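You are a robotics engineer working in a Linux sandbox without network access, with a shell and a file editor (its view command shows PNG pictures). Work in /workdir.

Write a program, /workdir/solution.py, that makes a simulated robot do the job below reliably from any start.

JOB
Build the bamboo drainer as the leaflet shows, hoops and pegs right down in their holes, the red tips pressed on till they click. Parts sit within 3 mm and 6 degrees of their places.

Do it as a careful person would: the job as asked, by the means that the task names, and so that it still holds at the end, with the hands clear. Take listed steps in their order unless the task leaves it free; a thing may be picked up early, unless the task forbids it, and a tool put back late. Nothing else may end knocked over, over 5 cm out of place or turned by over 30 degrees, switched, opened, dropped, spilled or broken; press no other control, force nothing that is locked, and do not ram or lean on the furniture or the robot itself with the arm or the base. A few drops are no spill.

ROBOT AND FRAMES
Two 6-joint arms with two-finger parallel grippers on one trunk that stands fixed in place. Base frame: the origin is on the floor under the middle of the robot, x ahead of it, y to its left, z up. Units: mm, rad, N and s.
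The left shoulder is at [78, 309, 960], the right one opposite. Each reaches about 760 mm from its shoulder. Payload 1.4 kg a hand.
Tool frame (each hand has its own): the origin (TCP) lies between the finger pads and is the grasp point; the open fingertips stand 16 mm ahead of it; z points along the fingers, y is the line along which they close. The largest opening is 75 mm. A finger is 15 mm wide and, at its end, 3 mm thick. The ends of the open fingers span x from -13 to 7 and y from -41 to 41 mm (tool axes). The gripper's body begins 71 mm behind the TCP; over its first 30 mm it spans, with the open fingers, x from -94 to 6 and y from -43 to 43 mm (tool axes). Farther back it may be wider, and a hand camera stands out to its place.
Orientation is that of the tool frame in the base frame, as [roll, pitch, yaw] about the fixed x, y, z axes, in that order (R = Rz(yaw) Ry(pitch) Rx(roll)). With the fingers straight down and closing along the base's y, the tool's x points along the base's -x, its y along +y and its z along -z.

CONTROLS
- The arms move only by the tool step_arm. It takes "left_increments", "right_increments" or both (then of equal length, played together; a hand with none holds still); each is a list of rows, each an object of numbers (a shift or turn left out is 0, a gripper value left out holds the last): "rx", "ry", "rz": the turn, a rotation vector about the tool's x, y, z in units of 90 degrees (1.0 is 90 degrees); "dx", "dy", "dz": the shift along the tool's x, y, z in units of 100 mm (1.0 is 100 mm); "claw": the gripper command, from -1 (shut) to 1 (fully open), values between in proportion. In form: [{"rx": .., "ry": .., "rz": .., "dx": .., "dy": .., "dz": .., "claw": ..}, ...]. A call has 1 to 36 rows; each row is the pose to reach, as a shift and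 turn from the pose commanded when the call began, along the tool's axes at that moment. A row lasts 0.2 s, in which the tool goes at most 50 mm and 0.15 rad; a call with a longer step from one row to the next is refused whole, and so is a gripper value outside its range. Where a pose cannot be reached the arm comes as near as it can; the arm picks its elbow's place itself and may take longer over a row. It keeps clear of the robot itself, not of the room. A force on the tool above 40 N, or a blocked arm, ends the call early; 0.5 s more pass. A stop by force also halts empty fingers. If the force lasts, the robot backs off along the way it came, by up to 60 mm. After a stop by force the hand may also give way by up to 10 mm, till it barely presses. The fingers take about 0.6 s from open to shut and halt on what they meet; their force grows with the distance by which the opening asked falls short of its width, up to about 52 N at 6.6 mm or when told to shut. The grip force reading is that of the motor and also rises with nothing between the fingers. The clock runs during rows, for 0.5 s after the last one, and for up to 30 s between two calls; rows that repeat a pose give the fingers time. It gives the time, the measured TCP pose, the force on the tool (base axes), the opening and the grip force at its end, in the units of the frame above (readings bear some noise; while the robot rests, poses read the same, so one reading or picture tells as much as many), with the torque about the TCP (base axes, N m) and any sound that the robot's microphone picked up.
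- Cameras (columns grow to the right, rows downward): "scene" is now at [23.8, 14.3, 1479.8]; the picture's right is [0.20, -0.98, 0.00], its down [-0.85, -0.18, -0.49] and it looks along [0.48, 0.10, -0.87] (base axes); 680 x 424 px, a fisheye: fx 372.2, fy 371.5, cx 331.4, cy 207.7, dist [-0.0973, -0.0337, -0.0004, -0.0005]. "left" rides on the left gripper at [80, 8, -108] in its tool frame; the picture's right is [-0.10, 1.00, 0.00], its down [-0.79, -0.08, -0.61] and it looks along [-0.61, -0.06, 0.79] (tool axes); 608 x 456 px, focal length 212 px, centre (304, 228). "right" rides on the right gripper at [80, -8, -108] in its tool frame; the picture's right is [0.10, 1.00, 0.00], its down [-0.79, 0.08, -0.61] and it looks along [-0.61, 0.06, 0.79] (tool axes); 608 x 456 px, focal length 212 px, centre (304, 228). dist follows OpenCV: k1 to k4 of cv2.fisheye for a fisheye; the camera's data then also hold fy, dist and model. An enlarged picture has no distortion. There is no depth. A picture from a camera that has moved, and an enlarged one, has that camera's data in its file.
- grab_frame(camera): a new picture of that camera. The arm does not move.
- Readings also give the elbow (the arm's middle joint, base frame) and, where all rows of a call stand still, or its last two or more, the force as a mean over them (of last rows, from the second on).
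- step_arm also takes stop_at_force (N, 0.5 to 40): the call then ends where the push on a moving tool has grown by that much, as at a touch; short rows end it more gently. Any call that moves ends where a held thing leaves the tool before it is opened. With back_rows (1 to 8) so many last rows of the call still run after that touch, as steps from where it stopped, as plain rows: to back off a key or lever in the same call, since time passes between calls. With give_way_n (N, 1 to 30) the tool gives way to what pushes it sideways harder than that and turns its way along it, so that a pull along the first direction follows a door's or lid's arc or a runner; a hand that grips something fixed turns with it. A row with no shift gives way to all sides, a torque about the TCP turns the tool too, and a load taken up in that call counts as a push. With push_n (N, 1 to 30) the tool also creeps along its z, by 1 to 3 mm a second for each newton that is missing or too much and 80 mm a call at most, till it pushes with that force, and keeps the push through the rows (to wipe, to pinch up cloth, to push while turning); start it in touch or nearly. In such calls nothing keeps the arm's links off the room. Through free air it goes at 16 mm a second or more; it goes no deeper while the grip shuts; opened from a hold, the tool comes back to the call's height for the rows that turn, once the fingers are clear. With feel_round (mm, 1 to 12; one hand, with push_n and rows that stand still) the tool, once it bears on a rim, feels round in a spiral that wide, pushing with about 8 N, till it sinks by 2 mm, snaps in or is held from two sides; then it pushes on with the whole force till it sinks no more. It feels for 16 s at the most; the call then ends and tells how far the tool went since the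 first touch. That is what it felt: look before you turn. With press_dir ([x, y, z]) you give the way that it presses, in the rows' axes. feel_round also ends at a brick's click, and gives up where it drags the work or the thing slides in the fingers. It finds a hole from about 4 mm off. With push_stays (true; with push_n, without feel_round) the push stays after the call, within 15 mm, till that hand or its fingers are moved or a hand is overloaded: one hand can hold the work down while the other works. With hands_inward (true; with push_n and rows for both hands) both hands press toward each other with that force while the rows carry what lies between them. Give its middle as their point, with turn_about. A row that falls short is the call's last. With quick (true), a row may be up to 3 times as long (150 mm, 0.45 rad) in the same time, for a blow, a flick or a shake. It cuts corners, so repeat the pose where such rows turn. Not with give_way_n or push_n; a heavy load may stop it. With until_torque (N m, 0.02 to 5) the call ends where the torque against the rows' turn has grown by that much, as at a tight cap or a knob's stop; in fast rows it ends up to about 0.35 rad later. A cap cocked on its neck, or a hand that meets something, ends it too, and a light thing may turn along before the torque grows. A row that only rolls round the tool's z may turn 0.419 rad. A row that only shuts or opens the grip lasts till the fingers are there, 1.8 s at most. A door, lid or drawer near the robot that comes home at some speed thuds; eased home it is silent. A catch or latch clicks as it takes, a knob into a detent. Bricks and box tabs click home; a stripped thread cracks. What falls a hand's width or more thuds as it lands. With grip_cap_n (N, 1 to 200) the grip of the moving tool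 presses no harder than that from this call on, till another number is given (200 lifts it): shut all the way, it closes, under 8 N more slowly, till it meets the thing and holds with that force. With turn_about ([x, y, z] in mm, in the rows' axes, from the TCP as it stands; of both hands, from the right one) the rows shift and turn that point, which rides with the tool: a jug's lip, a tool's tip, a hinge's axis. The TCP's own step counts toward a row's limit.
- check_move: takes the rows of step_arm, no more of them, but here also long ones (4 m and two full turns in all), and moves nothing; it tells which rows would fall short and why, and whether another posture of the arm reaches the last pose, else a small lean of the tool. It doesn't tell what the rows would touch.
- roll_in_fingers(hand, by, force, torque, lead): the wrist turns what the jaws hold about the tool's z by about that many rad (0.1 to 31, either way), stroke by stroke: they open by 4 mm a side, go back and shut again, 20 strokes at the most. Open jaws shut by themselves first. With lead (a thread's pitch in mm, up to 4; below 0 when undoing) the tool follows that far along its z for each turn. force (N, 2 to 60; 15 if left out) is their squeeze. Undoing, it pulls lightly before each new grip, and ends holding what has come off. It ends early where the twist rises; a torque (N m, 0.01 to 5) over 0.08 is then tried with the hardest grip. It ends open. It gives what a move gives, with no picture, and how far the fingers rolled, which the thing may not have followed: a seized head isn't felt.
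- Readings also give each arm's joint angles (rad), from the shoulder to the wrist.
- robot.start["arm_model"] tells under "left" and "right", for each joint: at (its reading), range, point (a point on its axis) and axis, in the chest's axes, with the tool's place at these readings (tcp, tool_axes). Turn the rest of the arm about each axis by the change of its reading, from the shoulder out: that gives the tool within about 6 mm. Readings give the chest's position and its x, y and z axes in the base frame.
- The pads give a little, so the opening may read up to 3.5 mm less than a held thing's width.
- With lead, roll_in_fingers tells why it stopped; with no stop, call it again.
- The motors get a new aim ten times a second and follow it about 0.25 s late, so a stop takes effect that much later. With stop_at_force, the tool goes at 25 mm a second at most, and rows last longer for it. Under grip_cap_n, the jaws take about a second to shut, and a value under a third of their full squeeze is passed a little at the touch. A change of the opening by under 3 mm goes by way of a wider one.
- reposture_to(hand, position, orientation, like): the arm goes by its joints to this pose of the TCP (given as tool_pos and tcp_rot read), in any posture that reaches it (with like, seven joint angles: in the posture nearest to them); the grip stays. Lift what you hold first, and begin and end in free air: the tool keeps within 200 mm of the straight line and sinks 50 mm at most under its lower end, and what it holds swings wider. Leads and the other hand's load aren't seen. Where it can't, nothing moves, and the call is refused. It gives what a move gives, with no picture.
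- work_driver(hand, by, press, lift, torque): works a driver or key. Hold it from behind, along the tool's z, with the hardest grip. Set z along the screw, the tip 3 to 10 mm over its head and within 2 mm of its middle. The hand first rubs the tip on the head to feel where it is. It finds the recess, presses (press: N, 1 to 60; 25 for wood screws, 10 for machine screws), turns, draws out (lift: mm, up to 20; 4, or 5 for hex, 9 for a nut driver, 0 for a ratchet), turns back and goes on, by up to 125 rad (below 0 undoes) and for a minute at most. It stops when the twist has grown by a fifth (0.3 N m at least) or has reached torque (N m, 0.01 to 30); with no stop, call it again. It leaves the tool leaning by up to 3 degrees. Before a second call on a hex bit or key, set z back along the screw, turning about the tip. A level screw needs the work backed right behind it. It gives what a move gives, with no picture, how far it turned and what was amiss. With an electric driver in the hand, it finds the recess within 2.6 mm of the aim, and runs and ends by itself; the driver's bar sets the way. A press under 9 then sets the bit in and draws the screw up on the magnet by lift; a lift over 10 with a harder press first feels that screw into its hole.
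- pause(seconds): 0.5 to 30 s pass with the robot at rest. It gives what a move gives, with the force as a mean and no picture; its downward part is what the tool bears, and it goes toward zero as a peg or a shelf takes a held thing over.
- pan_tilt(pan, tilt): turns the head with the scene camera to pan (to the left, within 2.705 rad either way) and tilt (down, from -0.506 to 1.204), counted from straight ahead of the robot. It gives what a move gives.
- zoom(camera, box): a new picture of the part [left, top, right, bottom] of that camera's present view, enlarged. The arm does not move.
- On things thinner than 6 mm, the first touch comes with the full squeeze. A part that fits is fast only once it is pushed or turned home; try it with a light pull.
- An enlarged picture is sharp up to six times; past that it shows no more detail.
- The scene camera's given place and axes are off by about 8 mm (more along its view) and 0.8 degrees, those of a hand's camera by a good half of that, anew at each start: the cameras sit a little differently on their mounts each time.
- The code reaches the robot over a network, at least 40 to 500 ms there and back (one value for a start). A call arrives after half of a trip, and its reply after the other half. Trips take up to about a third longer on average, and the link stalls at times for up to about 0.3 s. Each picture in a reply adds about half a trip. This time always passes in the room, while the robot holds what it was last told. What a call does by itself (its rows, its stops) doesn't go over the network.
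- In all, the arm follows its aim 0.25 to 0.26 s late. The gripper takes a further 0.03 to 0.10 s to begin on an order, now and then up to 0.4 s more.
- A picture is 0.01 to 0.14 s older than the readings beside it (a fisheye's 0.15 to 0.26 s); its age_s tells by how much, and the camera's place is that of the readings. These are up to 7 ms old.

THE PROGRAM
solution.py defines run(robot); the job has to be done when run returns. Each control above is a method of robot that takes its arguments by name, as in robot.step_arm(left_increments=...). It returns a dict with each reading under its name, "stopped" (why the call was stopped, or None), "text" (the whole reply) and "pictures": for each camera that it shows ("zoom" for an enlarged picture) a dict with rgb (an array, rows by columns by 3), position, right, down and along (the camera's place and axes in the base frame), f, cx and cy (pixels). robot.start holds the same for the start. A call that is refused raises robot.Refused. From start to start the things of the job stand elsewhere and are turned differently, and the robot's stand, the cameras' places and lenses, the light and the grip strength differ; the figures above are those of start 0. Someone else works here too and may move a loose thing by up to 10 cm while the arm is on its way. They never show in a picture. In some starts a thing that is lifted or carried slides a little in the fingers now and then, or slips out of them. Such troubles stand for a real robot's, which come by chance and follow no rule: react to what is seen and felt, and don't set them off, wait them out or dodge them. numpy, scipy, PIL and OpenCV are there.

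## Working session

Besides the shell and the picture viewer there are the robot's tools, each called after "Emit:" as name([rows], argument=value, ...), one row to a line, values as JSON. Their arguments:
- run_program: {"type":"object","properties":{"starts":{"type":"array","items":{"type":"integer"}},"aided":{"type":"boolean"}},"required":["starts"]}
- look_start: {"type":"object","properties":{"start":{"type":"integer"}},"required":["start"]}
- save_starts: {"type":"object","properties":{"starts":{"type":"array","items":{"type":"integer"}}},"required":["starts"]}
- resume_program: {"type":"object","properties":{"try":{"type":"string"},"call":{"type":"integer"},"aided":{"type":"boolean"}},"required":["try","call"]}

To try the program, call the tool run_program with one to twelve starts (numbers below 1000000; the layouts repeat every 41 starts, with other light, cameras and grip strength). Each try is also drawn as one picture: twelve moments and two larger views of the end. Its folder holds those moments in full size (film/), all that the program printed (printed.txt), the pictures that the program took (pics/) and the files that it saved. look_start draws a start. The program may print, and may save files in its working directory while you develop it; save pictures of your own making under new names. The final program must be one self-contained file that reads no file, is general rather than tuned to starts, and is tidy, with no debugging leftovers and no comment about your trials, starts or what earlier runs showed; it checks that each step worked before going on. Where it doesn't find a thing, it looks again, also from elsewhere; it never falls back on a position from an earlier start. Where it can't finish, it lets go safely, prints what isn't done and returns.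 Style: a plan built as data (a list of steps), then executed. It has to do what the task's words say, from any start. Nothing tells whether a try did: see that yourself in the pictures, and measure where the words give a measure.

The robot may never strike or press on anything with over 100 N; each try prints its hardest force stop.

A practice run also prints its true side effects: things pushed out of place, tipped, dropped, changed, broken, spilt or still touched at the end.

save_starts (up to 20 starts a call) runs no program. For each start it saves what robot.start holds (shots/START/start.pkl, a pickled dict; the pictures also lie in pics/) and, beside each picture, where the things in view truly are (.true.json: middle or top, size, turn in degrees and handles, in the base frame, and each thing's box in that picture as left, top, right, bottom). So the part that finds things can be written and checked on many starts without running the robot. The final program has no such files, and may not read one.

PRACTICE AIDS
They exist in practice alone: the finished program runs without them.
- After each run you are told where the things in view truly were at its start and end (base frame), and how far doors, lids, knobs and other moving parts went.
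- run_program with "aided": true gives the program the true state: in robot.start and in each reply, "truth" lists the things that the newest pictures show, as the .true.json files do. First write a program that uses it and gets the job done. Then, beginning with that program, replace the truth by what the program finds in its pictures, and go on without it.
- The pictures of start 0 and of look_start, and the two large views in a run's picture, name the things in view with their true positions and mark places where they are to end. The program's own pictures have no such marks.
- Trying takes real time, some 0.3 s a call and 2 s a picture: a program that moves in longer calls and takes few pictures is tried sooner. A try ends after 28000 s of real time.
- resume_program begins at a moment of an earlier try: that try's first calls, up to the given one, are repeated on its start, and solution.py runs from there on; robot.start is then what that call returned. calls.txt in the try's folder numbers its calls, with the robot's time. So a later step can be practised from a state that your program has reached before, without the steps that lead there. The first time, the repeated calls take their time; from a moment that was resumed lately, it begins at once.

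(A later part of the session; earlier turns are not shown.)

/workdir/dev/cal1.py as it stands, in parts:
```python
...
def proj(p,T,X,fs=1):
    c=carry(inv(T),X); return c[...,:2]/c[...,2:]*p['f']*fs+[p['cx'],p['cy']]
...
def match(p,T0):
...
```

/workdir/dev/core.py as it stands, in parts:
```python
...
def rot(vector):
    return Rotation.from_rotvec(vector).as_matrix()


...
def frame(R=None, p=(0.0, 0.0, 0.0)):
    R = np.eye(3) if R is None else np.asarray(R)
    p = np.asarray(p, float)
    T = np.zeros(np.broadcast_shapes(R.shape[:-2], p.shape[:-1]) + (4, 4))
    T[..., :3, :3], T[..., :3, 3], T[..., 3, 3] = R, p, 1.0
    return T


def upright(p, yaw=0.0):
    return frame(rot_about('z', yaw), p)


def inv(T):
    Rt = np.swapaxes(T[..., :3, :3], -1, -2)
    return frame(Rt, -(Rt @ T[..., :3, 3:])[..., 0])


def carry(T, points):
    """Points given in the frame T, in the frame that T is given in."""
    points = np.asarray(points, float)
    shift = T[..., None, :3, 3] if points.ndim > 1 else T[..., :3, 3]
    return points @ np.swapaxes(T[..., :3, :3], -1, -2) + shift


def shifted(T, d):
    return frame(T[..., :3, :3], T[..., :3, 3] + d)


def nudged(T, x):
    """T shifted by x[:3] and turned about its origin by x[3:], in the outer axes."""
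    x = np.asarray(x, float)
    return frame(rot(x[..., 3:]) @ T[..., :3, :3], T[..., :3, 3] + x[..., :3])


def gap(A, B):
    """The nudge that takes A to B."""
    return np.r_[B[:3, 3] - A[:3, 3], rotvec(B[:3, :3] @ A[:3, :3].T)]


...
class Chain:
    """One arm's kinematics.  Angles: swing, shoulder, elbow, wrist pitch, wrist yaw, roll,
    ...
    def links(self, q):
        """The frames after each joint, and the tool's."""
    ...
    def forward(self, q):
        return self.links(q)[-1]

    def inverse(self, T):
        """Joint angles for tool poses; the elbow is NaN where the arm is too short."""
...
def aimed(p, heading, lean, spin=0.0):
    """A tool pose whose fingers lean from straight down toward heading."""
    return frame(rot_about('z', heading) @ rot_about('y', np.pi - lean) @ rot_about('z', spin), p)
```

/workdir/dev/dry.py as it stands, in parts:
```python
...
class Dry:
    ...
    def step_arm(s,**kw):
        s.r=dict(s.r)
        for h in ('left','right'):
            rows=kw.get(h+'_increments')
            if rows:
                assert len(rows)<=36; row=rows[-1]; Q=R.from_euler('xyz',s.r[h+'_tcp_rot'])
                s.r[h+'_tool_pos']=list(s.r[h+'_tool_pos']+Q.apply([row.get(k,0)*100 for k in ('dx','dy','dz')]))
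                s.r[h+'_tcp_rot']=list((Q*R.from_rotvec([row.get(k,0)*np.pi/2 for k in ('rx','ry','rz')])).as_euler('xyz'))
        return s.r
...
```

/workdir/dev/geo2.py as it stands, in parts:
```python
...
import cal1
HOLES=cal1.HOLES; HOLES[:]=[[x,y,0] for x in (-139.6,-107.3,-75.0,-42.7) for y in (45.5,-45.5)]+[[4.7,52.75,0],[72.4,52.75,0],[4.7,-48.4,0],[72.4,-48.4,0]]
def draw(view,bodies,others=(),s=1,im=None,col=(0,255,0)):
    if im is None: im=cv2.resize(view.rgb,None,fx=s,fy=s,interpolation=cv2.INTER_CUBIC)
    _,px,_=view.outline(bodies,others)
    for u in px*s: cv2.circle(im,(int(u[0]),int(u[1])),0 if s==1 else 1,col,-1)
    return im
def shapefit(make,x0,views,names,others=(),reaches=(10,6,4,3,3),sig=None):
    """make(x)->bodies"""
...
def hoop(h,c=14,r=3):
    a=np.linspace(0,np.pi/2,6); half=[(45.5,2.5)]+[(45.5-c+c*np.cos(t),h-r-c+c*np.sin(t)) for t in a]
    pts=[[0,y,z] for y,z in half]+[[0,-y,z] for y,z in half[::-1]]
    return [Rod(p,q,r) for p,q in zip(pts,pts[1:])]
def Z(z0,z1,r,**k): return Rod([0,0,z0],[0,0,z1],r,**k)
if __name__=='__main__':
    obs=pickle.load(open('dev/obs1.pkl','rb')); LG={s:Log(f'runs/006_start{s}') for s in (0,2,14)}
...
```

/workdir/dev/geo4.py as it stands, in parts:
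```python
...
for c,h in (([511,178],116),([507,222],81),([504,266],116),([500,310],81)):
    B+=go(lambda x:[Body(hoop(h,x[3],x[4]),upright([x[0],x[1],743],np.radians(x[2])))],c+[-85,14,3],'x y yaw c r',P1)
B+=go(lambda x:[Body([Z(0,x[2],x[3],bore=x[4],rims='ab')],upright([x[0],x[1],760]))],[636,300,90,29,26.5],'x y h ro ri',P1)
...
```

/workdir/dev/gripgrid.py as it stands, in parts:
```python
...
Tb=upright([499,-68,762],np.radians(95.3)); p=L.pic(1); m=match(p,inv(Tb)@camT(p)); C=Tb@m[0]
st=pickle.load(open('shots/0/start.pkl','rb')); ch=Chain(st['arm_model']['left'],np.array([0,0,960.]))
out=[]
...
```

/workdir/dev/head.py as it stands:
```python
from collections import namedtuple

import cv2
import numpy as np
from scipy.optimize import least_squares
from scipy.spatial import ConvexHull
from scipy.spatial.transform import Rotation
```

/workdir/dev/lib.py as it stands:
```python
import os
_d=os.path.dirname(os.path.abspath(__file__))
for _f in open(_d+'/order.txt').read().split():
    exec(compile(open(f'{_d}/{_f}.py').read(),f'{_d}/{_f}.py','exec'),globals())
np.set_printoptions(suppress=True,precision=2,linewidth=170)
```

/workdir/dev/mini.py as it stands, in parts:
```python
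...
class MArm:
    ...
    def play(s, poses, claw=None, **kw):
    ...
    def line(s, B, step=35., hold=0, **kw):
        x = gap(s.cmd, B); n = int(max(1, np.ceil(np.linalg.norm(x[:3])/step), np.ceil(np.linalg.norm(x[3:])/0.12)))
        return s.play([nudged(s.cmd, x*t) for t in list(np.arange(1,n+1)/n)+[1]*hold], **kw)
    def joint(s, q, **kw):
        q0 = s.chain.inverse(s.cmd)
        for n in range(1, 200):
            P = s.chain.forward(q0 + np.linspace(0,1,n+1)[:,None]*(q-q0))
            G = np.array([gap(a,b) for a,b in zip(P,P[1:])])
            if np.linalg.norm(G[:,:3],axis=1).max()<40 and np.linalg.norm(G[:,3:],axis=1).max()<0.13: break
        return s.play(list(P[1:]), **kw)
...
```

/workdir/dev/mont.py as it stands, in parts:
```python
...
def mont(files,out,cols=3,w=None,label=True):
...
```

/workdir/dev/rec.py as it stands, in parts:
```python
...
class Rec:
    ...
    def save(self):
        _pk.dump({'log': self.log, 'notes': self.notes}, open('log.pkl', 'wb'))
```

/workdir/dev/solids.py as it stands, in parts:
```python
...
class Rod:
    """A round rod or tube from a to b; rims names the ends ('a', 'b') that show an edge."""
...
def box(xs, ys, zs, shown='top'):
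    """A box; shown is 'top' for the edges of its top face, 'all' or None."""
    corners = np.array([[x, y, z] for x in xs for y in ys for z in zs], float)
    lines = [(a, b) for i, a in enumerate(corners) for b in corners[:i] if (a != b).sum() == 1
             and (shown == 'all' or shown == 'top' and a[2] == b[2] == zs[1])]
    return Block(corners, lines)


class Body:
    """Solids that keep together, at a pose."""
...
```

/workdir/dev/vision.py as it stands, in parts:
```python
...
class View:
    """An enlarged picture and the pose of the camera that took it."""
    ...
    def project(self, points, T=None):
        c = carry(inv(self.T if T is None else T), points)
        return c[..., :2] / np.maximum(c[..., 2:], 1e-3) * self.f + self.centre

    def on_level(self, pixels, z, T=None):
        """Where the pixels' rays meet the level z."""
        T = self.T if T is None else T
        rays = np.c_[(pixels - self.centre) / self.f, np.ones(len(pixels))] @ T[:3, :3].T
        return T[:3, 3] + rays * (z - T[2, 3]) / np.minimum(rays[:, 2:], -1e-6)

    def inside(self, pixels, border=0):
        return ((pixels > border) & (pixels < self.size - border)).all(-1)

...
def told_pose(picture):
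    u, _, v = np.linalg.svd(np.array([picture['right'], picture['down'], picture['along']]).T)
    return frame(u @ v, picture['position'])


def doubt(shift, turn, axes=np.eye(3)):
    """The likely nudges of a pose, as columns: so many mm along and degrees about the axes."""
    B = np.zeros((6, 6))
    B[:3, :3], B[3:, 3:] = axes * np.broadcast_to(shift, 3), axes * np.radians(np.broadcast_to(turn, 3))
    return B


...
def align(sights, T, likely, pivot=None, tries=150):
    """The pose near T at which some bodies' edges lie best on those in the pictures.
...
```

```bash
cd /workdir && cat > dev/geo5.py <<'E'
from geo2 import *
L=Log('runs/007_start0'); Tb=upright([499,-68,762],np.radians(95.3)); p=L.pic(1); m=cal1.match(p,inv(Tb)@told_pose(p)); C=Tb@m[0]
print('pnp res',(cal1.proj(p,m[0],HOLES[m[1]])-m[2]).std(),p['f'],len(m[1]))
for n in range(6): q=L.pic(n); print(n,q['position'],np.array(q['along']),q['f'],q['cx'],q['cy'],L.log[L.meta[n][0]][1])
S=[View(L.pic(n),C) for n in (2,3,4,5)]
P1=Body([box((-95,95),(-130,130),(0,20))],upright([565,249,740],np.radians(-85))); P2=Body([box((-75,75),(-130,130),(0,20))],upright([502,-381,740],np.radians(-99)))
peg=lambda h:[Z(16,h-8,7,rims='ab'),Z(h-8,h-2,4),Z(h-2,h,4,radius_b=3.1,rims='b')]; tip=[Z(0,16,9,rims='a'),Z(16,19.5,9,radius_b=7.5,rims='b')]
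B=[Body(hoop(h,14.4),upright(c+[743],np.radians(-85.2))) for c,h in (([511,178],116),([507,222],81),([504,266],116),([500,310],81))]+[Body([Z(0,90,29,bore=26.7,rims='ab')],upright([636,300,760]))]
B+=[Body(peg(h),upright(c+[744])) for c,h in (([527,-349],93),([517,-418],93),([591,-359],133),([581,-428],133))]+[Body(tip,upright(c+[760])) for c in ([463,-339],[452,-408],[405,-299],[377,-402])]
f=align([(v,B,[P1,P2]) for v in S],np.eye(4),doubt([4,4,4],[.3,.3,.3]),pivot=np.array([500,0,760.]))
print(f.support,f.count,np.linalg.norm(f.spread,axis=1)*[1,1,1,57,57,57]); C2=inv(f.T)@C; print(gap(told_pose(p),C2)*[1,1,1,57,57,57])
for v in S: v.T=C2
for b in B:
    g=align([(v,[b],[P1,P2]) for v in S],b.T,doubt([1,1,.01],[.01,.01,.01])); print(b.T[:2,3],g.T[:2,3]-b.T[:2,3],round(g.support,2))
X=carry(inv(Tb),View(p,C2).on_level(m[2],762)); A=np.linalg.lstsq(np.c_[HOLES[m[1]][:,:2],np.ones(len(X))],X[:,:2],rcond=None)[0]; print((A*1000).round()/10)
E
time python3 dev/geo5.py
```

```text
pnp res 0.055269750121604344 1206.1 12
0 [  41.9    0.1 1500.3] [ 0.7   0.   -0.72] 372.2 331.4 207.7 {'camera': 'scene'}
1 [  41.9    0.1 1500.3] [ 0.7   0.   -0.72] 1206.1 226.4 36.5 {'camera': 'scene', 'box': [270, 197, 450, 377]}
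2 [  41.9    0.1 1500.3] [ 0.7   0.   -0.72] 2306.1 1071.4 -119.1 {'camera': 'scene', 'box': [179, 229, 269, 319]}
3 [  41.9    0.1 1500.3] [ 0.7   0.   -0.72] 2458.8 1069.9 221.2 {'camera': 'scene', 'box': [183, 179, 273, 269]}
4 [  41.9    0.1 1500.3] [ 0.7   0.   -0.72] 2021.3 -625.0 57.7 {'camera': 'scene', 'box': [442, 206, 532, 296]}
5 [  41.9    0.1 1500.3] [ 0.7   0.   -0.72] 1860.7 -552.1 -240.0 {'camera': 'scene', 'box': [437, 259, 527, 349]}
0.7449952253747466 2208 [0.03 0.02 0.04 0.01 0.03 0.01]
[-3.37  0.43 -2.31 -0.79 -0.11 -0.9 ]
[511. 178.] [-0.23  0.01] 0.85
[507. 222.] [0.36 0.08] 0.87
[504. 266.] [-0.14 -0.02] 0.82
[500. 310.] [0.23 0.05] 0.85
[636. 300.] [1.85 0.75] 0.82
[ 527. -349.] [ 0.34 -0.24] 0.84
[ 517. -418.] [-0.27 -0.23] 0.78
[ 591. -359.] [0.6  0.11] 0.74
[ 581. -428.] [ 0.06 -0.  ] 0.81
[ 463. -339.] [-0.49  0.06] 0.78
[ 452. -408.] [-0.06  0.12] 0.77
[ 405. -299.] [-0.06  0.01] 0.8
[ 377. -402.] [0.14 0.35] 0.79
[[  99.5    0.1]
 [  -0.3   99.4]
 [-111.4 -298.2]]
real	0m1.534s
user	0m1.807s
sys	0m0.162s
```

```bash
cd /workdir && cat > dev/geo6.py <<'E'
from geo2 import *
L=Log('runs/007_start0'); F=L.pic(0); print({k:v for k,v in F.items() if k!='rgb'})
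K=np.array([[F['f'],0,F['cx']],[0,F['fy'],F['cy']],[0,0,1]]); D=np.array(F['dist'],float)
g=lambda im:cv2.cvtColor(im,cv2.COLOR_RGB2GRAY).astype(np.float32)
for n in (1,2,3,4,5):
    p=L.pic(n); u,v=np.meshgrid(np.arange(680)+.5,np.arange(680)+.5); xy=np.dstack([(u-p['cx'])/p['f'],(v-p['cy'])/p['f']])
    m=cv2.fisheye.distortPoints(xy.reshape(1,-1,2),K,D).reshape(680,680,2).astype(np.float32)-.5
    A=cv2.remap(g(F['rgb']),m,None,cv2.INTER_CUBIC); B=cv2.GaussianBlur(g(p['rgb']),(0,0),p['f']/372*.6)
    W=np.eye(2,3,dtype=np.float32); cc,W=cv2.findTransformECC(A,B,W,cv2.MOTION_AFFINE,(3,100,1e-6),None,1)
    c=np.array([340,340,1.]); print(n,round(cc,3),'shift mrad',(W@c-c[:2])/p['f']*1000,'lin %',((W[:,:2]-np.eye(2))*100).ravel(),p['age_s'])
print([ (n,kw,r.get('time')) for n,kw,r in L.log[:9]])
E
time python3 dev/geo6.py
```

```text
{'position': array([  41.9,    0.1, 1500.3]), 'right': array([ 0., -1.,  0.]), 'down': array([-0.72, -0.  , -0.7 ]), 'along': array([ 0.7 ,  0.  , -0.72]), 'f': 372.2, 'cx': 331.4, 'cy': 207.7, 'fy': 371.5, 'dist': array([-0.1 , -0.03, -0.  , -0.  ]), 'model': 'fisheye', 'age_s': 0.187, 'n': 0}
1 0.984 shift mrad [0.7  1.45] lin % [-0.22 -0.14 -0.11 -0.04] 0.173
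2 0.942 shift mrad [0.43 2.08] lin % [ 0.31  0.01  0.08 -0.13] 0.203
3 0.962 shift mrad [0.68 2.04] lin % [ 0.32 -0.19 -0.25  0.5 ] 0.175
4 0.942 shift mrad [-0.3   1.38] lin % [-0.23  0.02 -0.31  0.44] 0.181
5 0.976 shift mrad [-0.29  1.29] lin % [-0.35  0.1  -0.43 -0.5 ] 0.187
[('start', {}, 0.0), ('step_arm', {'left_increments': [{'dx': 0.0015469873661976407, 'dy': -0.0010149480085544838, 'dz': -0.22099225486570503, 'rx': 0.0, 'ry': 0.0, 'rz': 0.0}, {'dx': 0.0030939747323952813, 'dy': -0.002029896017109536, 'dz': -0.44198450973141123, 'rx': 0.0, 'ry': 0.0, 'rz': 0.0}]}, 1.0), ('step_arm', {'left_increments': [{'dx': -0.0019520155105766436, 'dy': -0.0038573780100534805, 'dz': -0.10388556505633233, 'rx': -0.016805845211225738, 'ry': -0.03550779998638601, 'rz': -0.06977462791654676}, {'dx': -0.004517889195661269, 'dy': -0.009088511433699865, 'dz': -0.20956625229621295, 'rx': -0.03066414527292548, 'ry': -0.07246444780514194, 'rz': -0.13942685181930653}, {'dx': -0.007489579276445966, 'dy': -0.01539747517987223, 'dz': -0.3175738632636262, 'rx': -0.041522716751515365, 'ry': -0.11079708278642797, 'rz': -0.208822344147988}, {'dx': -0.010535164839464529, 'dy': -0.022552488735075826, 'dz': -0.42843989197916016, 'rx': -0.04932107031635732, 'ry': -0.150434477490104, 'rz': -0.27782430203519975}, {'dx': -0.013204245009060856, 'dy': -0.030396760379198896, 'dz': -0.5426747415673754, 'rx': -0.05399000656506728, 'ry': -0.19130580961597832, 'rz': -0.3462921736617159}]}, 2.6), ('step_arm', {'right_increments': [{'dx': 0.0004509996993331811, 'dy': 0.0012611342879426956, 'dz': -0.22549602244735753, 'rx': 0.0, 'ry': 0.0, 'rz': 0.0}, {'dx': 0.0009019993986666464, 'dy': 0.0025222685758853913, 'dz': -0.4509920448947139, 'rx': 0.0, 'ry': 0.0, 'rz': 0.0}]}, 3.6), ('step_arm', {'right_increments':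 [{'dx': -0.07202298878477592, 'dy': 0.09205735126953868, 'dz': -0.10448667405137485, 'rx': 0.022273675218230052, 'ry': -0.031784771801560155, 'rz': 0.06969372478494829}, {'dx': -0.14495275079711292, 'dy': 0.18857680479599537, 'dz': -0.2096018756927083, 'rx': 0.039301518386319505, 'ry': -0.06707227545296694, 'rz': 0.1392764382853028}, {'dx': -0.21828749239515333, 'dy': 0.28877796934923256, 'dz': -0.31651068274516775, 'rx': 0.050720783622793704, 'ry': -0.10531902793169291, 'rz': 0.20861717378589464}, {'dx': -0.2913299722765623, 'dy': 0.39195941633249787, 'dz': -0.4264479913121727, 'rx': 0.05620536276002182, 'ry': -0.1459537239216491, 'rz': 0.2775825864556237}, {'dx': -0.36317479961392507, 'dy': 0.4974892526518397, 'dz': -0.5406565126543137, 'rx': 0.05546712205850158, 'ry': -0.18837764405584465, 'rz': 0.34603571445138653}]}, 5.2), ('pan_tilt', {'pan': 0.0, 'tilt': 0.8}, 6.4), ('grab_frame', {'camera': 'scene'}, None), ('zoom', {'camera': 'scene', 'box': [270, 197, 450, 377]}, None), ('zoom', {'camera': 'scene', 'box': [179, 229, 269, 319]}, None)]
real	0m1.352s
user	0m1.501s
sys	0m0.150s
```

```bash
cd /workdir && cat > dev/geo7.py <<'E'
from geo2 import *
obs=pickle.load(open('dev/obs1.pkl','rb')); LG={s:Log(f'runs/006_start{s}') for s in (0,2,14)}
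V=[]
for o in obs:
    if len(o['k'])<9: continue
    s=least_squares(lambda x:(cal1.proj(o['p'],nudged(o['T'],x),HOLES[o['k']])-o['uv']).ravel(),np.zeros(6),method='lm')
    if s.fun.std()<.12: V.append((o['s'],o['cam'],View(LG[o['s']].pic(o['n']),nudged(o['T'],s.x))))
vs=[v for s,c,v in V][::2]; I=np.eye(4)
board=Body([box((-165,165),(-85,85),(-22,0))],I)
for h in (11,13,15):
    x=shapefit(lambda x:[Body([Z(0,x[2],x[3],bore=x[4],rims='ab')],frame(None,[x[0],x[1],0]))],[124.4,2,h,33.3,30.3],vs,'x y h ro ri',[board],reaches=(5,4,3,3,3,3))
for t in (21,25):
    shapefit(lambda x:[Body([box(x[:2],x[2:4],(-x[4],0),'all')],I)],[-165,165,-85,85,t],vs,'x0 x1 y0 y1 t',reaches=(5,4,3,3,3))
ring=Body([Z(0,x[2],x[3],bore=x[4],rims='ab')],frame(None,[x[0],x[1],0])); board=Body([box((-165,165),(-85,85),(-22,0),'all')],I)
sc=sorted(vs,key=lambda v:-(v.inside(v.project([124,2,0]),90)*v.f/np.linalg.norm(v.T[:3,3]-[124,2,0])))[:3]; ims=[]
for v in sc:
    c=(v.project([135,2,0])*3).astype(int); im=draw(v,[ring,board],s=3); ims.append(im[max(c[1]-250,0):c[1]+250,max(c[0]-270,0):c[0]+270])
mont(ims,'pics/m.png',3)
E
time python3 dev/geo7.py
```

```text
{'x': 124.78, 'y': 2.26, 'h': 11.78, 'ro': 33.76, 'ri': 30.48} rms 0.67 sup 0.87
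{'x': 124.82, 'y': 2.24, 'h': 11.86, 'ro': 33.77, 'ri': 30.62} rms 0.66 sup 0.87
{'x': 124.83, 'y': 2.27, 'h': 11.95, 'ro': 33.76, 'ri': 30.65} rms 0.64 sup 0.87
{'x0': -165.31, 'x1': 165.13, 'y0': -84.58, 'y1': 84.99, 't': 21.34} rms 0.66 sup 0.83
{'x0': -165.32, 'x1': 165.1, 'y0': -84.35, 'y1': 84.94, 't': 27.43} rms 0.72 sup 0.79
real	0m10.147s
user	0m9.516s
sys	0m0.560s
```

View /workdir/pics/m.png

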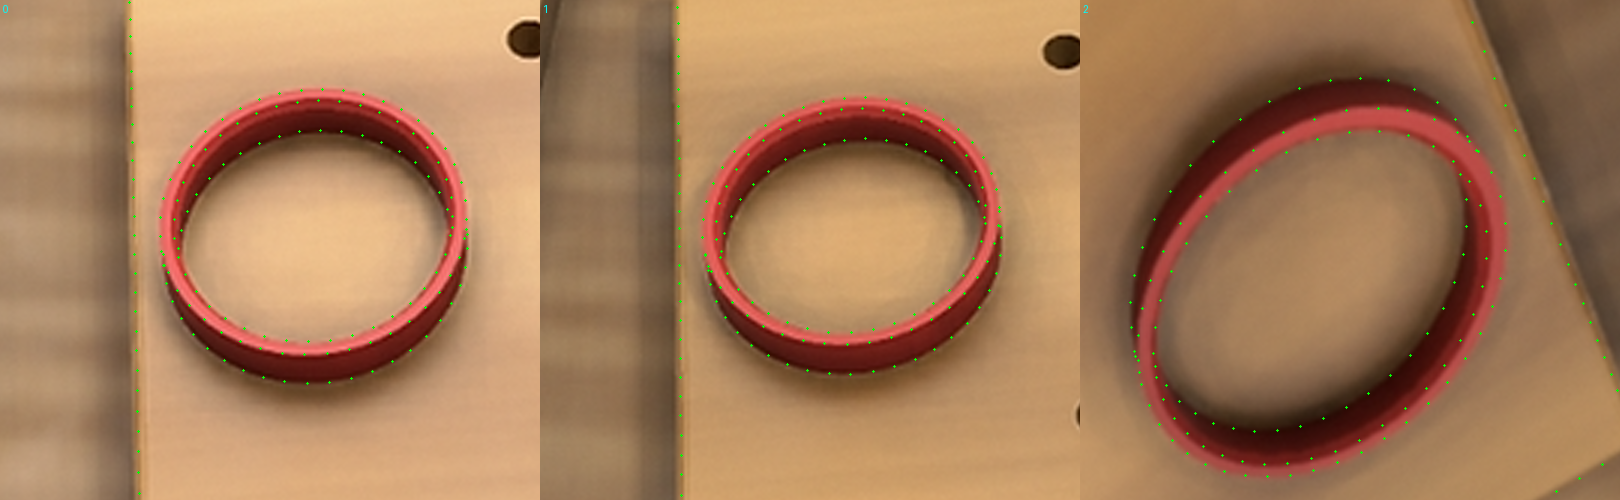

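```bash
cd /workdir && sed -i 's/-68,762/-68,765/; s/m\[2\],762/m[2],765/' dev/geo5.py && sed -i '/^for n in range(6)/d' dev/geo5.py && cat >> dev/geo5.py <<'E'
for b,h in zip(B[:4],(116,81,116,81)):
    def hp(w,h):
        a=np.linspace(0,np.pi/2,6);c=14.4;r=3; half=[(w,2.5)]+[(w-c+c*np.cos(t),h-r-c+c*np.sin(t)) for t in a]; pts=[[0,y,z] for y,z in half]+[[0,-y,z] for y,z in half[::-1]]; return [Rod(p,q,r) for p,q in zip(pts,pts[1:])]
    shapefit(lambda x:[Body(hp(x[2],x[3]),upright([x[0],x[1],743],np.radians(-85.2)))],list(b.T[:2,3])+[45.5,h],S,'x y w h',[P1],reaches=(5,4,3,3))
E
python3 dev/geo5.py
```

```text
pnp res 0.05171933737874948 1206.1 12
0.7373865701645379 2236 [0.03 0.02 0.04 0.01 0.03 0.01]
[-3.36  0.43 -2.29 -0.79 -0.11 -0.9 ]
[511. 178.] [-0.24  0.01] 0.85
[507. 222.] [0.36 0.08] 0.87
[504. 266.] [-0.14 -0.02] 0.82
[500. 310.] [0.23 0.05] 0.85
[636. 300.] [1.85 0.75] 0.82
[ 527. -349.] [ 0.34 -0.24] 0.84
[ 517. -418.] [-0.27 -0.23] 0.78
[ 591. -359.] [0.6  0.11] 0.74
[ 581. -428.] [ 0.06 -0.  ] 0.81
[ 463. -339.] [-0.49  0.06] 0.78
[ 452. -408.] [-0.06  0.12] 0.77
[ 405. -299.] [-0.05  0.01] 0.8
[ 377. -402.] [0.14 0.35] 0.79
[[  99.1    0.1]
 [  -0.3   99. ]
 [ -65.7 -112.6]]
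{'x': 512.6, 'y': 178.67, 'w': 45.33, 'h': 113.59} rms 0.4 sup 0.9
{'x': 508.29, 'y': 222.49, 'w': 45.22, 'h': 79.85} rms 0.33 sup 0.93
{'x': 505.31, 'y': 266.77, 'w': 45.22, 'h': 114.14} rms 0.38 sup 0.91
{'x': 500.96, 'y': 310.44, 'w': 45.12, 'h': 80.22} rms 0.29 sup 0.95
```

```bash
cd /workdir && python3 - <<'E'
s=open('dev/geo2.py').read()
s=s.replace("for x in (-139.6,-107.3,-75.0,-42.7) for y in (45.5,-45.5)]+[[4.7,52.75,0],[72.4,52.75,0],[4.7,-48.4,0],[72.4,-48.4,0]]","for x in (-138.15,-106.15,-74.15,-42.15) for y in (45,-45)]+[[4.65,52.15,0],[71.65,52.15,0],[4.65,-47.85,0],[71.65,-47.85,0]]").replace('45.5','45')
open('dev/geo2.py','w').write(s)
s=open('dev/geo4.py').read()
s=s.replace('-68,762','-68,765').replace("hoop(h,x[3],x[4])","hoop(x[5],x[3],x[4])").replace("c+[-85,14,3],'x y yaw c r'","c+[-85,14,3,h-1],'x y yaw c r h'")
open('dev/geo4.py','w').write(s)
E
python3 dev/geo4.py
```

```text
[-4.28  3.82 -4.75 -0.93 -0.18 -1.05]
   shift [-0.36  0.3 ] 0.88 {'x': 510.21, 'y': 178.14, 'yaw': -85.34, 'c': 13.65, 'r': 2.93, 'h': 115.49} rms 0.31 sup 0.92
   shift [0.22 0.21] 0.91 {'x': 507.4, 'y': 222.28, 'yaw': -85.37, 'c': 13.98, 'r': 2.94, 'h': 79.73} rms 0.28 sup 0.94
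   shift [-0.32  0.02] 0.89 {'x': 503.51, 'y': 265.92, 'yaw': -85.32, 'c': 14.11, 'r': 2.94, 'h': 115.25} rms 0.29 sup 0.93
   shift [ 0.18 -0.09] 0.94 {'x': 500.66, 'y': 310.22, 'yaw': -85.34, 'c': 13.97, 'r': 2.96, 'h': 79.27} rms 0.23 sup 0.96
   shift [ 0.42 -0.11] 0.84 {'x': 636.25, 'y': 299.81, 'h': 90.2, 'ro': 28.91, 'ri': 26.63} rms 0.44 sup 0.89
   shift [ 0.12 -0.35] 0.71 {'x': 674.31, 'y': 230.72, 'yaw': 85.32, 'w': 24.93, 't': 1.14, 'hb': 79.72, 'h': 108.0, 'r': 6.91} rms 0.6 sup 0.86
   shift [-1.26  0.74] 0.81 {'x': 525.86, 'y': -348.35, 'hs': 84.72, 'r': 6.83, 'rn': 3.98, 'rt': 2.99} rms 0.44 sup 0.91
   shift [-1.86  0.74] 0.74 {'x': 515.13, 'y': -417.29, 'hs': 84.68, 'r': 6.74, 'rn': 3.86, 'rt': 3.03} rms 0.46 sup 0.9
   shift [-1.01  0.89] 0.69 {'x': 589.99, 'y': -358.22, 'hs': 124.43, 'r': 6.66, 'rn': 3.87, 'rt': 3.1} rms 0.53 sup 0.9
   shift [-1.51  0.72] 0.77 {'x': 579.43, 'y': -427.28, 'hs': 124.44, 'r': 6.79, 'rn': 3.91, 'rt': 3.13} rms 0.46 sup 0.91
   shift [-1.86  1.04] 0.74 {'x': 461.14, 'y': -337.95, 'hs': 16.0, 'r': 8.73, 'rt': 7.49} rms 0.6 sup 0.91
   shift [-1.52  1.16] 0.73 {'x': 450.53, 'y': -406.88, 'hs': 15.97, 'r': 8.74, 'rt': 7.49} rms 0.64 sup 0.9
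   shift [-1.27  1.14] 0.76 {'x': 403.67, 'y': -297.8, 'hs': 16.16, 'r': 8.73, 'rt': 7.46} rms 0.53 sup 0.92
```

```bash
cd /workdir
cat > dev/stiff.py <<'E'
import sys; sys.path.insert(0,'dev')
from lib import *; from logs import *
def read_pose(r,h): return frame(Rotation.from_euler('xyz',r[h+'_tcp_rot']).as_matrix(),r[h+'_tool_pos'])
def jac(ch,q):
    F=ch.links(q); J=np.zeros((6,6))
    for j,a in enumerate('zyyyxz'):
        ax=F[j][:3,'xyz'.index(a)]*(1 if j<5 else -1); J[:3,j]=np.cross(ax,F[-1][:3,3]-F[j][:3,3])/1000; J[3:,j]=ax
    return J
def seq(d):
    L=Log(d); st=L.log[0][2]; out=[]
    for h in ('left','right'):
        ch=Chain(st['arm_model'][h],np.array([0,0,960.])); cmd=read_pose(st,h); q0=ch.inverse(cmd); qc0=q0
        for i,(n,kw,r) in enumerate(L.log):
            if n!='step_arm' or h+'_increments' not in kw or 'refused' in r: continue
            w=kw[h+'_increments'][-1]; cmd=cmd@frame(rot(np.array([w['rx'],w['ry'],w['rz']])*np.pi/2),np.array([w['dx'],w['dy'],w['dz']])*100)
            q=ch.inverse(read_pose(r,h)); qc=ch.inverse(cmd)
            if r['stopped']: cmd=read_pose(r,h); qc=q
            out.append(dict(h=h,i=i,q=q,qc=qc,dq=q-q0,dqc=qc-qc0,tau=jac(ch,q).T@np.r_[r[h+'_force'],r[h+'_ft_torque']],stop=r['stopped'],r=r,ch=ch)); q0=q; qc0=qc
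    return out
if __name__=='__main__':
    for d in ('runs/006_start0','runs/006_start2','runs/006_start14'):
        S=seq(d)
        for h in ('left','right'):
            s=[x for x in S if x['h']==h and not x['stop']]; E=np.array([x['qc']-x['q'] for x in s]); T=np.array([x['tau'] for x in s]); ok=np.isfinite(E).all(1); E=E[ok];T=T[ok]
            P=[np.polyfit(E[:,j],T[:,j],1) for j in range(6)]
            print(d[-7:],h,len(E),'K',np.array([-p[0] for p in P]),'t0',np.array([p[1] for p in P]),'res',np.array([(T[:,j]-np.polyval(P[j],E[:,j])).std() for j in range(6)]))
    for x in seq('runs/010_start0'):
        if x['stop'] or np.abs(x['r'][x['h']+'_force']).max()>12: print(x['h'],x['i'],np.degrees(x['qc']-x['q']),x['tau'],x['r'][x['h']+'_force'],x['stop'])
E
python3 dev/stiff.py
```

```text
_start0 left 86 K [ 24.52 -16.92  55.   -31.4    5.64   8.44] t0 [ 0.01  0.12  0.12  0.16 -0.    0.01] res [0.31 0.63 1.09 1.05 0.11 0.12]
_start0 right 86 K [ 20.46   3.52  45.69 -23.46   2.32   6.15] t0 [ 0.01  0.06  0.06  0.07  0.01 -0.  ] res [0.27 0.5  0.95 0.75 0.11 0.08]
_start2 left 86 K [ 12.54  -5.37  89.85 -15.49   4.89   3.44] t0 [-0.04  0.05 -0.02  0.09 -0.02 -0.01] res [0.27 0.51 0.93 0.84 0.1  0.09]
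_start2 right 86 K [ 20.26  -0.14  79.18 -19.28   4.57   3.75] t0 [-0.02  0.15  0.02  0.07 -0.01 -0.01] res [0.25 0.44 0.79 0.71 0.11 0.07]
start14 left 86 K [ 27.92 -15.25  78.49 -22.12   6.14   6.28] t0 [ 0.01  0.16 -0.05  0.23 -0.01  0.02] res [0.3  0.76 1.12 1.08 0.11 0.14]
start14 right 86 K [16.93 -0.92 68.72 -9.99  4.79  6.36] t0 [-0.02  0.06 -0.12 -0.01 -0.01  0.01] res [0.32 0.53 0.92 0.78 0.12 0.1 ]
left 46 [-0.08  2.38  2.16 -2.65  0.07 -0.21] [-0.5  -5.52 -3.54 -0.44 -0.08 -0.  ] [0.2, -1.1, 12.4] None
left 47 [ 0.07  3.9   2.19 -2.62  0.45 -0.12] [-0.42 -5.82 -3.38 -0.13 -0.05 -0.02] [-1.3, -0.6, 13.3] None
left 48 [ 0.11  5.37  2.1  -2.4   0.85 -0.09] [-0.69 -6.24 -2.85  0.59 -0.14 -0.03] [-4.8, -0.3, 14.7] None
right 136 [ 0.1   2.79  1.69 -2.38  0.12  0.12] [-0.08 -5.24 -3.17 -0.56  0.03 -0.03] [-0.3, -0.2, 12.2] None
right 137 [ 0.01  4.03  2.28 -2.92  0.2   0.08] [-0.61 -6.54 -3.37 -0.21 -0.17 -0.08] [-2.7, -0.9, 16.1] None
right 138 [ 0.03  5.11  2.92 -3.29  0.25  0.1 ] [-0.19 -7.21 -3.5  -0.07 -0.   -0.  ] [-3.5, 0.4, 18.0] None
right 141 [0. 0. 0. 0. 0. 0.] [ 0.12 -0.8  -0.36  0.04  0.11  0.  ] [-0.3, 0.3, 2.2] stopped in row 2 (right hand): the force on the tool passed its limit at 40 N (the readings are from after the stop); the commanded pose is now the measured one
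```

```bash
cd /workdir && cat > dev/stiff2.py <<'E'
from stiff import *
for d in ('runs/006_start0','runs/006_start14'):
    S=seq(d)
    for h in ('left','right'):
        s=[x for x in S if x['h']==h and not x['stop'] and np.isfinite(x['qc']).all()]
        A=np.array([-np.linalg.inv(jac(x['ch'],x['q']).T)*(x['qc']-x['q']) for x in s]); Y=np.array([np.r_[x['r'][h+'_force'],x['r'][h+'_ft_torque']] for x in s])
        for sl in (np.s_[:3],np.s_[3:]):
            K=np.linalg.lstsq(A[:,sl].reshape(-1,6),Y[:,sl].ravel(),rcond=None)[0]; print(d[-7:],h,'K',K,'sd',Y[:,sl].std(0),'res',(Y[:,sl]-A[:,sl]@K).std(0))
        E=np.degrees([x['qc']-x['q'] for x in s]); D=np.degrees([x['dq'] for x in s])
        for j in range(6):
            up=D[:,j]>1; dn=D[:,j]<-1; print('    j',j,'up %.2f +- %.2f  down %.2f +- %.2f'%(E[up,j].mean(),E[up,j].std(),E[dn,j].mean(),E[dn,j].std()),end=';' if j%3<2 else '\n')
L=Log('runs/010_start0')
for i in (44,45,46,47,48,49,134,135,136,137,138,139,140,141):
    n,kw,r=L.log[i]
    if n=='step_arm':
        h='left' if i<100 else 'right'; print(i,r[h+'_tool_pos'],r[h+'_force'],r[h+'_ft_torque'],{k:v for k,v in kw.items() if 'incr' not in k},np.array([kw[h+'_increments'][-1][k]*100 for k in('dx','dy','dz')]))
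print(L.log[141][2]['text'])
E
python3 dev/stiff2.py
```

```text
_start0 left K [ 25.33  30.76   4.74 -12.18  -8.8    0.32] sd [3.39 3.25 1.25] res [2.54 2.44 1.22]
_start0 left K [ 0.49  0.57 -0.41  1.15  2.99  3.26] sd [0.04 0.05 0.04] res [0.04 0.04 0.03]
    j 0 up 0.26 +- 0.16  down -0.14 +- 0.20;    j 1 up 0.73 +- 0.97  down -0.48 +- 1.08;    j 2 up 0.14 +- 0.98  down -0.28 +- 1.03
    j 3 up 0.21 +- 0.70  down -0.05 +- 0.77;    j 4 up 0.57 +- 0.15  down -0.21 +- 0.58;    j 5 up 0.45 +- 0.16  down -0.23 +- 0.36
_start0 right K [19.32 27.29  2.98  6.15 -1.45  5.95] sd [3.03 1.77 1.03] res [2.74 1.58 0.94]
_start0 right K [-2.84 -0.43 -0.43  2.44  3.29  4.27] sd [0.04 0.05 0.05] res [0.03 0.04 0.03]
    j 0 up 0.16 +- 0.14  down -0.20 +- 0.20;    j 1 up 0.39 +- 0.75  down -0.41 +- 0.88;    j 2 up 0.56 +- 0.38  down -0.48 +- 0.52
    j 3 up 0.53 +- 0.52  down -0.38 +- 0.52;    j 4 up 0.80 +- 0.18  down -0.11 +- 0.59;    j 5 up 0.45 +- 0.15  down -0.30 +- 0.47
start14 left K [ 27.13  28.59  13.85 -13.21 -12.08   3.3 ] sd [3.77 2.9  1.4 ] res [2.71 2.17 1.2 ]
start14 left K [ 1.33  0.12 -0.15  1.48  2.91  4.09] sd [0.04 0.06 0.04] res [0.04 0.05 0.03]
    j 0 up 0.23 +- 0.09  down -0.16 +- 0.15;    j 1 up 0.77 +- 0.87  down -0.33 +- 0.93;    j 2 up 0.35 +- 0.27  down -0.92 +- 0.85
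    j 3 up 0.52 +- 0.91  down -0.16 +- 0.57;    j 4 up 0.61 +- 0.11  down -0.19 +- 0.49;    j 5 up 0.39 +- 0.13  down -0.30 +- 0.29
start14 right K [13.04 29.77 11.43  0.21  0.51  5.65] sd [3.01 1.84 1.  ] res [2.4  1.39 0.94]
start14 right K [-6.63 -0.41 -0.38  1.97  2.61  4.68] sd [0.04 0.05 0.05] res [0.03 0.04 0.03]
    j 0 up 0.21 +- 0.17  down -0.31 +- 0.13;    j 1 up 0.92 +- 0.30  down -0.44 +- 0.83;    j 2 up 0.22 +- 0.58  down -0.66 +- 0.47
    j 3 up 0.60 +- 0.42  down -0.09 +- 0.75;    j 4 up 0.49 +- 0.19  down -0.12 +- 0.47;    j 5 up 0.46 +- 0.15  down -0.28 +- 0.41
44 [525.2, 175.8, 892.6] [3.6, -2.3, -0.8] [0.02, 0.06, -0.01] {} [ 1.17 -0.19 -0.81]
45 [526.3, 175.5, 882.3] [4.6, -1.5, 8.2] [0.08, 0.2, 0.02] {} [17.2   3.34 31.7 ]
46 [526.3, 175.3, 881.1] [0.2, -1.1, 12.4] [0.06, 0.25, -0.01] {} [ 7.22  0.19 12.83]
47 [526.6, 172.4, 880.1] [-1.3, -0.6, 13.3] [0.06, 0.25, 0.03] {} [ 6.88  0.48 11.67]
48 [526.9, 173.3, 879.2] [-4.8, -0.3, 14.7] [0.04, 0.21, 0.06] {} [ 6.52  3.37 10.74]
49 [516.3, 176.6, 835.6] [-1.0, 0.0, 1.3] [-0.04, 0.06, -0.03] {} [0. 0. 0.]
134 [469.0, -405.2, 804.0] [-3.8, 0.2, 1.4] [-0.05, 0.02, -0.04] {} [-1.89 -0.37 -1.43]
135 [472.2, -407.4, 794.2] [-0.6, 0.2, 6.1] [0.04, -0.12, 0.02] {} [ 7.37 -2.64 19.34]
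136 [472.6, -406.9, 793.0] [-0.3, -0.2, 12.2] [0.05, -0.35, 0.03] {} [ 7.84  2.48 11.64]
137 [473.3, -406.3, 791.7] [-2.7, -0.9, 16.1] [0.05, -0.42, 0.05] {} [ 8.04  2.   10.28]
138 [473.6, -407.2, 790.8] [-3.5, 0.4, 18.0] [0.04, -0.5, 0.02] {} [8.41 1.39 8.8 ]
139 [473.0, -407.6, 795.0] [0.0, 1.3, 1.2] [-0.01, 0.05, -0.02] {} [0. 0. 0.]
141 [468.7, -406.5, 780.7] [-0.3, 0.3, 2.2] [0.08, 0.0, 0.03] {} [ -51.19   -6.13 -178.19]
time: 195.1
left_tool_pos: [285.6, 434.4, 1058.8]
left_tcp_rot: [-3.135, 0.293, -2.604]
left_force: [0.3, -1.0, -0.2]
left_ft_torque: [0.03, 0.0, 0.05]
left_opening: 75.2
left_grasp_force: 0.0
left_joint angles: [-0.543, -0.093, 0.0, 1.587, 1.354, 1.562, -0.003]
left_elbow: [58.4, 297.1, 1222.9]
right_tool_pos: [468.7, -406.5, 780.7]
right_tcp_rot: [-3.101, 0.296, -3.112]
right_force: [-0.3, 0.3, 2.2]
right_ft_torque: [0.08, 0.0, 0.03]
right_opening: 37.1
right_grasp_force: 0.2
right_joint angles: [-0.243, 0.674, 0.0, 1.74, 0.431, 1.531, -0.262]
right_elbow: [239.9, -343.7, 1164.9]
right joints allow a turn about the tool's z of: [2.443, -1.745]
chest position: [-0.2, 0.0, 960.1]
chest axes: [[1.0, 0.0, 0.0001], [0.0, 1.0, 0.0], [-0.0001, 0.0, 1.0]]
head pan, tilt: [0.002, 0.801]
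stops so far: 1, the hardest at 40 N
stopped in row 2 (right hand): the force on the tool passed its limit at 40 N (the readings are from after the stop); the commanded pose is now the measured one
```

```bash
cd /workdir && cat > dev/play.py <<'E'
from stiff import *
def grav(ch,q):
    F=ch.links(q); masses=[(1,[0,0,132],1.2),(2,[130,0,50],1.0),(3,[30,0,-50],.45),(4,[0,0,-25],.35),(5,[0,0,-80],.6)]
    tau=np.zeros(6)
    for j,a in enumerate('zyyyxz'):
        ax=F[j][:3,'xyz'.index(a)]*(1 if j<5 else -1)
        for l,c,m in masses:
            if l>=j: tau[j]+=ax@np.cross(carry(F[l],c)-F[j][:3,3],[0,0,-9.81e-3*m])
    return tau
def calls(d,h):
    L=Log(d); st=L.log[0][2]; ch=Chain(st['arm_model'][h],np.array([0,0,960.])); cmd=read_pose(st,h); q0=ch.inverse(cmd); qc0=q0; out=[]
    for i,(n,kw,r) in enumerate(L.log):
        if n!='step_arm' or h+'_increments' not in kw or 'refused' in r: continue
        P=np.array([cmd@frame(rot(np.array([w['rx'],w['ry'],w['rz']])*np.pi/2),np.array([w['dx'],w['dy'],w['dz']])*100) for w in kw[h+'_increments']]); cmd=P[-1]
        q=ch.inverse(read_pose(r,h)); Q=ch.inverse(P)
        out.append(dict(Q=np.degrees(np.vstack([qc0,Q])),q0=np.degrees(q0),q=np.degrees(q),g=grav(ch,q),stop=r['stopped'],i=i)); q0=q; qc0=Q[-1]
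    return out
if __name__=='__main__':
  for d in ('runs/006_start0','runs/006_start14'):
    for h in ('left','right'):
        C=[c for c in calls(d,h) if np.isfinite(c['Q']).all()]; txt=''
        for j in range(6):
            def res(x):
                e=[]
                for c in C:
                    q=c['q0'][j]; db=x[0]+x[1]*abs(c['g'][j]); o=x[2]+x[3]*c['g'][j]
                    for u in c['Q'][1:,j]: q=np.clip(q,u+o-db,u+o+db)
                    e.append(q-c['q'][j])
                return np.r_[e,x[1]*.1,x[3]*.1]
            s=least_squares(res,[.6,0,0,0],loss='soft_l1',f_scale=.1); txt+=f' j{j} {s.x} med {np.median(np.abs(s.fun)):.2f} p90 {np.percentile(np.abs(s.fun),90):.2f};'+'\n'*(j==2)
        print(d[-7:],h+'\n'+txt)
  for c in C[20:44]: print(c['i'],len(c['Q'])-1,'dqc',c['Q'][-1,1:4]-c['Q'][0,1:4],'last',c['Q'][-1,1:4]-c['Q'][-2,1:4],'dq',(c['q']-c['q0'])[1:4],'E',(c['Q'][-1]-c['q'])[1:4],'g',c['g'][1:4])
E
python3 dev/play.py
```

```text
_start0 left
 j0 [ 0.17  0.   -0.05  0.  ] med 0.07 p90 0.16; j1 [-0.32  0.14 -0.28  0.04] med 0.11 p90 0.43; j2 [-1.85  0.43  0.73 -0.12] med 0.17 p90 1.37;
 j3 [ 0.16  0.47 -0.19  0.31] med 0.22 p90 0.72; j4 [ 0.51  0.17  0.02 -0.24] med 0.10 p90 0.25; j5 [ 0.41 -0.   -0.09  0.  ] med 0.06 p90 0.28;
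_start0 right
 j0 [0.15 0.   0.02 0.  ] med 0.07 p90 0.20; j1 [ 0.18  0.08 -0.1   0.03] med 0.11 p90 0.38; j2 [-1.28  0.33  1.78 -0.33] med 0.15 p90 0.54;
 j3 [ 0.5   0.07  0.13 -0.13] med 0.16 p90 0.46; j4 [ 0.58  0.31 -0.09  0.02] med 0.09 p90 0.27; j5 [0.44 0.   0.   0.  ] med 0.08 p90 0.27;
start14 left
 j0 [ 0.19  0.   -0.02  0.  ] med 0.06 p90 0.12; j1 [ 0.18  0.08  0.33 -0.02] med 0.10 p90 0.44; j2 [ 4.94 -0.78  1.92 -0.28] med 0.20 p90 0.79;
 j3 [ 0.86 -0.25 -0.07  0.06] med 0.16 p90 0.52; j4 [ 0.34  1.63 -0.03 -0.32] med 0.07 p90 0.21; j5 [ 0.36 -0.   -0.01  0.  ] med 0.06 p90 0.20;
start14 right
 j0 [0.27 0.   0.06 0.  ] med 0.06 p90 0.14; j1 [ 0.62  0.03  0.22 -0.01] med 0.07 p90 0.29; j2 [ 1.19 -0.14 -2.32  0.44] med 0.11 p90 0.53;
 j3 [ 0.55  0.1  -0.02 -0.01] med 0.16 p90 0.42; j4 [ 0.45  0.29  0.01 -0.23] med 0.09 p90 0.22; j5 [0.48 0.   0.   0.  ] med 0.06 p90 0.20;
153 4 dqc [ 17.74 -28.03   2.14] last [ 4.43 -7.01  0.54] dq [ 16.1  -26.98   2.47] E [ 0.6  -0.34  0.53] g [11.31  5.8   0.99]
155 13 dqc [-16.97  21.62  14.45] last [-1.31  1.66  1.11] dq [-15.46  21.04  14.16] E [-0.92  0.24  0.82] g [9.21 5.37 0.6 ]
157 6 dqc [0. 0. 0.] last [0. 0. 0.] dq [ 0.1  -0.05  0.59] E [-1.02  0.29  0.23] g [9.21 5.35 0.58]
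159 6 dqc [0. 0. 0.] last [-0.  0. -0.] dq [-0.32  0.02  0.29] E [-0.7   0.27 -0.06] g [9.18 5.35 0.58]
161 6 dqc [0. 0. 0.] last [-0.43 -0.    0.  ] dq [ 0.64  0.34 -0.03] E [-1.34 -0.07 -0.03] g [9.22 5.32 0.56]
163 6 dqc [0. 0. 0.] last [ 0.43 -0.    0.  ] dq [-2.51  0.44 -0.25] E [ 1.17 -0.51  0.22] g [9.   5.4  0.61]
165 6 dqc [0. 0. 0.] last [-0.   -0.43  0.  ] dq [ 0.59 -0.11  0.16] E [ 0.58 -0.4   0.07] g [9.05 5.38 0.6 ]
167 6 dqc [0. 0. 0.] last [-0.    0.43  0.  ] dq [ 0.25 -0.85  0.07] E [ 0.33  0.45 -0.  ] g [9.1  5.4  0.61]
169 6 dqc [0. 0. 0.] last [-0.    0.   -0.43] dq [-0.01  0.32  0.65] E [ 0.34  0.12 -0.65] g [9.07 5.37 0.59]
171 6 dqc [0. 0. 0.] last [-0.    0.    0.43] dq [ 0.08  0.14 -1.39] E [ 0.26 -0.02  0.73] g [9.11 5.4  0.62]
173 6 dqc [0. 0. 0.] last [0. 0. 0.] dq [-0.05  0.09  0.39] E [ 0.31 -0.11  0.34] g [9.09 5.39 0.61]
175 6 dqc [0. 0. 0.] last [0. 0. 0.] dq [ 0.01 -0.09  0.18] E [ 0.3  -0.02  0.16] g [9.09 5.38 0.6 ]
177 6 dqc [0. 0. 0.] last [0. 0. 0.] dq [-0.02  0.06 -0.02] E [ 0.32 -0.08  0.18] g [9.09 5.38 0.6 ]
179 6 dqc [0. 0. 0.] last [-0.  0. -0.] dq [-0.02  0.05  0.08] E [ 0.34 -0.13  0.1 ] g [9.08 5.38 0.6 ]
181 15 dqc [ -3.56   7.45 -23.25] last [-0.24  0.5  -1.55] dq [ -2.21   7.11 -22.54] E [-1.    0.22 -0.61] g [9.09 5.66 0.95]
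183 5 dqc [  7.61 -12.94  25.57] last [ 1.52 -2.59  5.11] dq [  5.79 -12.03  23.95] E [ 0.81 -0.68  1.02] g [9.51 5.39 0.6 ]
185 11 dqc [ -1.73   0.41 -15.65] last [-0.16  0.04 -1.42] dq [ -0.04  -0.09 -14.37] E [-0.88 -0.18 -0.26] g [9.82 5.71 0.91]
187 3 dqc [-1.71  3.41  2.28] last [-0.57  1.14  0.76] dq [-1.65  3.08  1.23] E [-0.94  0.15  0.79] g [9.57 5.64 0.86]
189 6 dqc [0. 0. 0.] last [0. 0. 0.] dq [ 0.06 -0.07  0.66] E [-1.01  0.22  0.12] g [9.56 5.63 0.85]
190 6 dqc [0. 0. 0.] last [ 0. -0.  0.] dq [-0.23  0.34  0.01] E [-0.77 -0.12  0.12] g [9.53 5.63 0.85]
191 6 dqc [0. 0. 0.] last [-0.43  0.   -0.  ] dq [0.61 0.01 0.07] E [-1.39 -0.13  0.05] g [9.58 5.6  0.83]
192 6 dqc [0. 0. 0.] last [ 0.43  0.   -0.  ] dq [-2.3  -0.05  0.04] E [ 0.91 -0.09  0.01] g [9.38 5.68 0.88]
193 6 dqc [0. 0. 0.] last [-0.   -0.43 -0.  ] dq [0.35 0.73 0.13] E [ 0.56 -0.81 -0.12] g [9.39 5.64 0.85]
194 6 dqc [0. 0. 0.] last [ 0.    0.43 -0.  ] dq [-0.06 -0.16 -0.65] E [ 0.62 -0.65  0.53] g [9.4  5.66 0.87]
```

```bash
cd /workdir && cat > dev/exp_micro.py <<'E'
def run(robot):
    robot=Rec(robot)
    for h,p,hd,ln in (('left',[560,60,930],-.45,.7),('right',[420,-150,930],.3,.2)):
        a=MArm(robot,h); a.line(shifted(a.cmd,[0,0,30])); q=a.chain.inverse(aimed(p,hd,ln)); a.joint(q)
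        for step,n in ((.1,28),(-.1,40),(.2,16),(-.3,10)):
            for k in range(n):
                q=q+np.radians(step)*np.array([.5,1,1,1,1,1]); a.play([a.chain.forward(q)])
        a.joint(np.array([.55*(1 if h=='left' else -1),-.1,0,-.2,0,0]))
    robot.save()
E
cat dev/head.py dev/core.py dev/rec.py dev/mini.py dev/exp_micro.py > solution.py && python3 dev/dry.py 0
```

```text
(no output)
```

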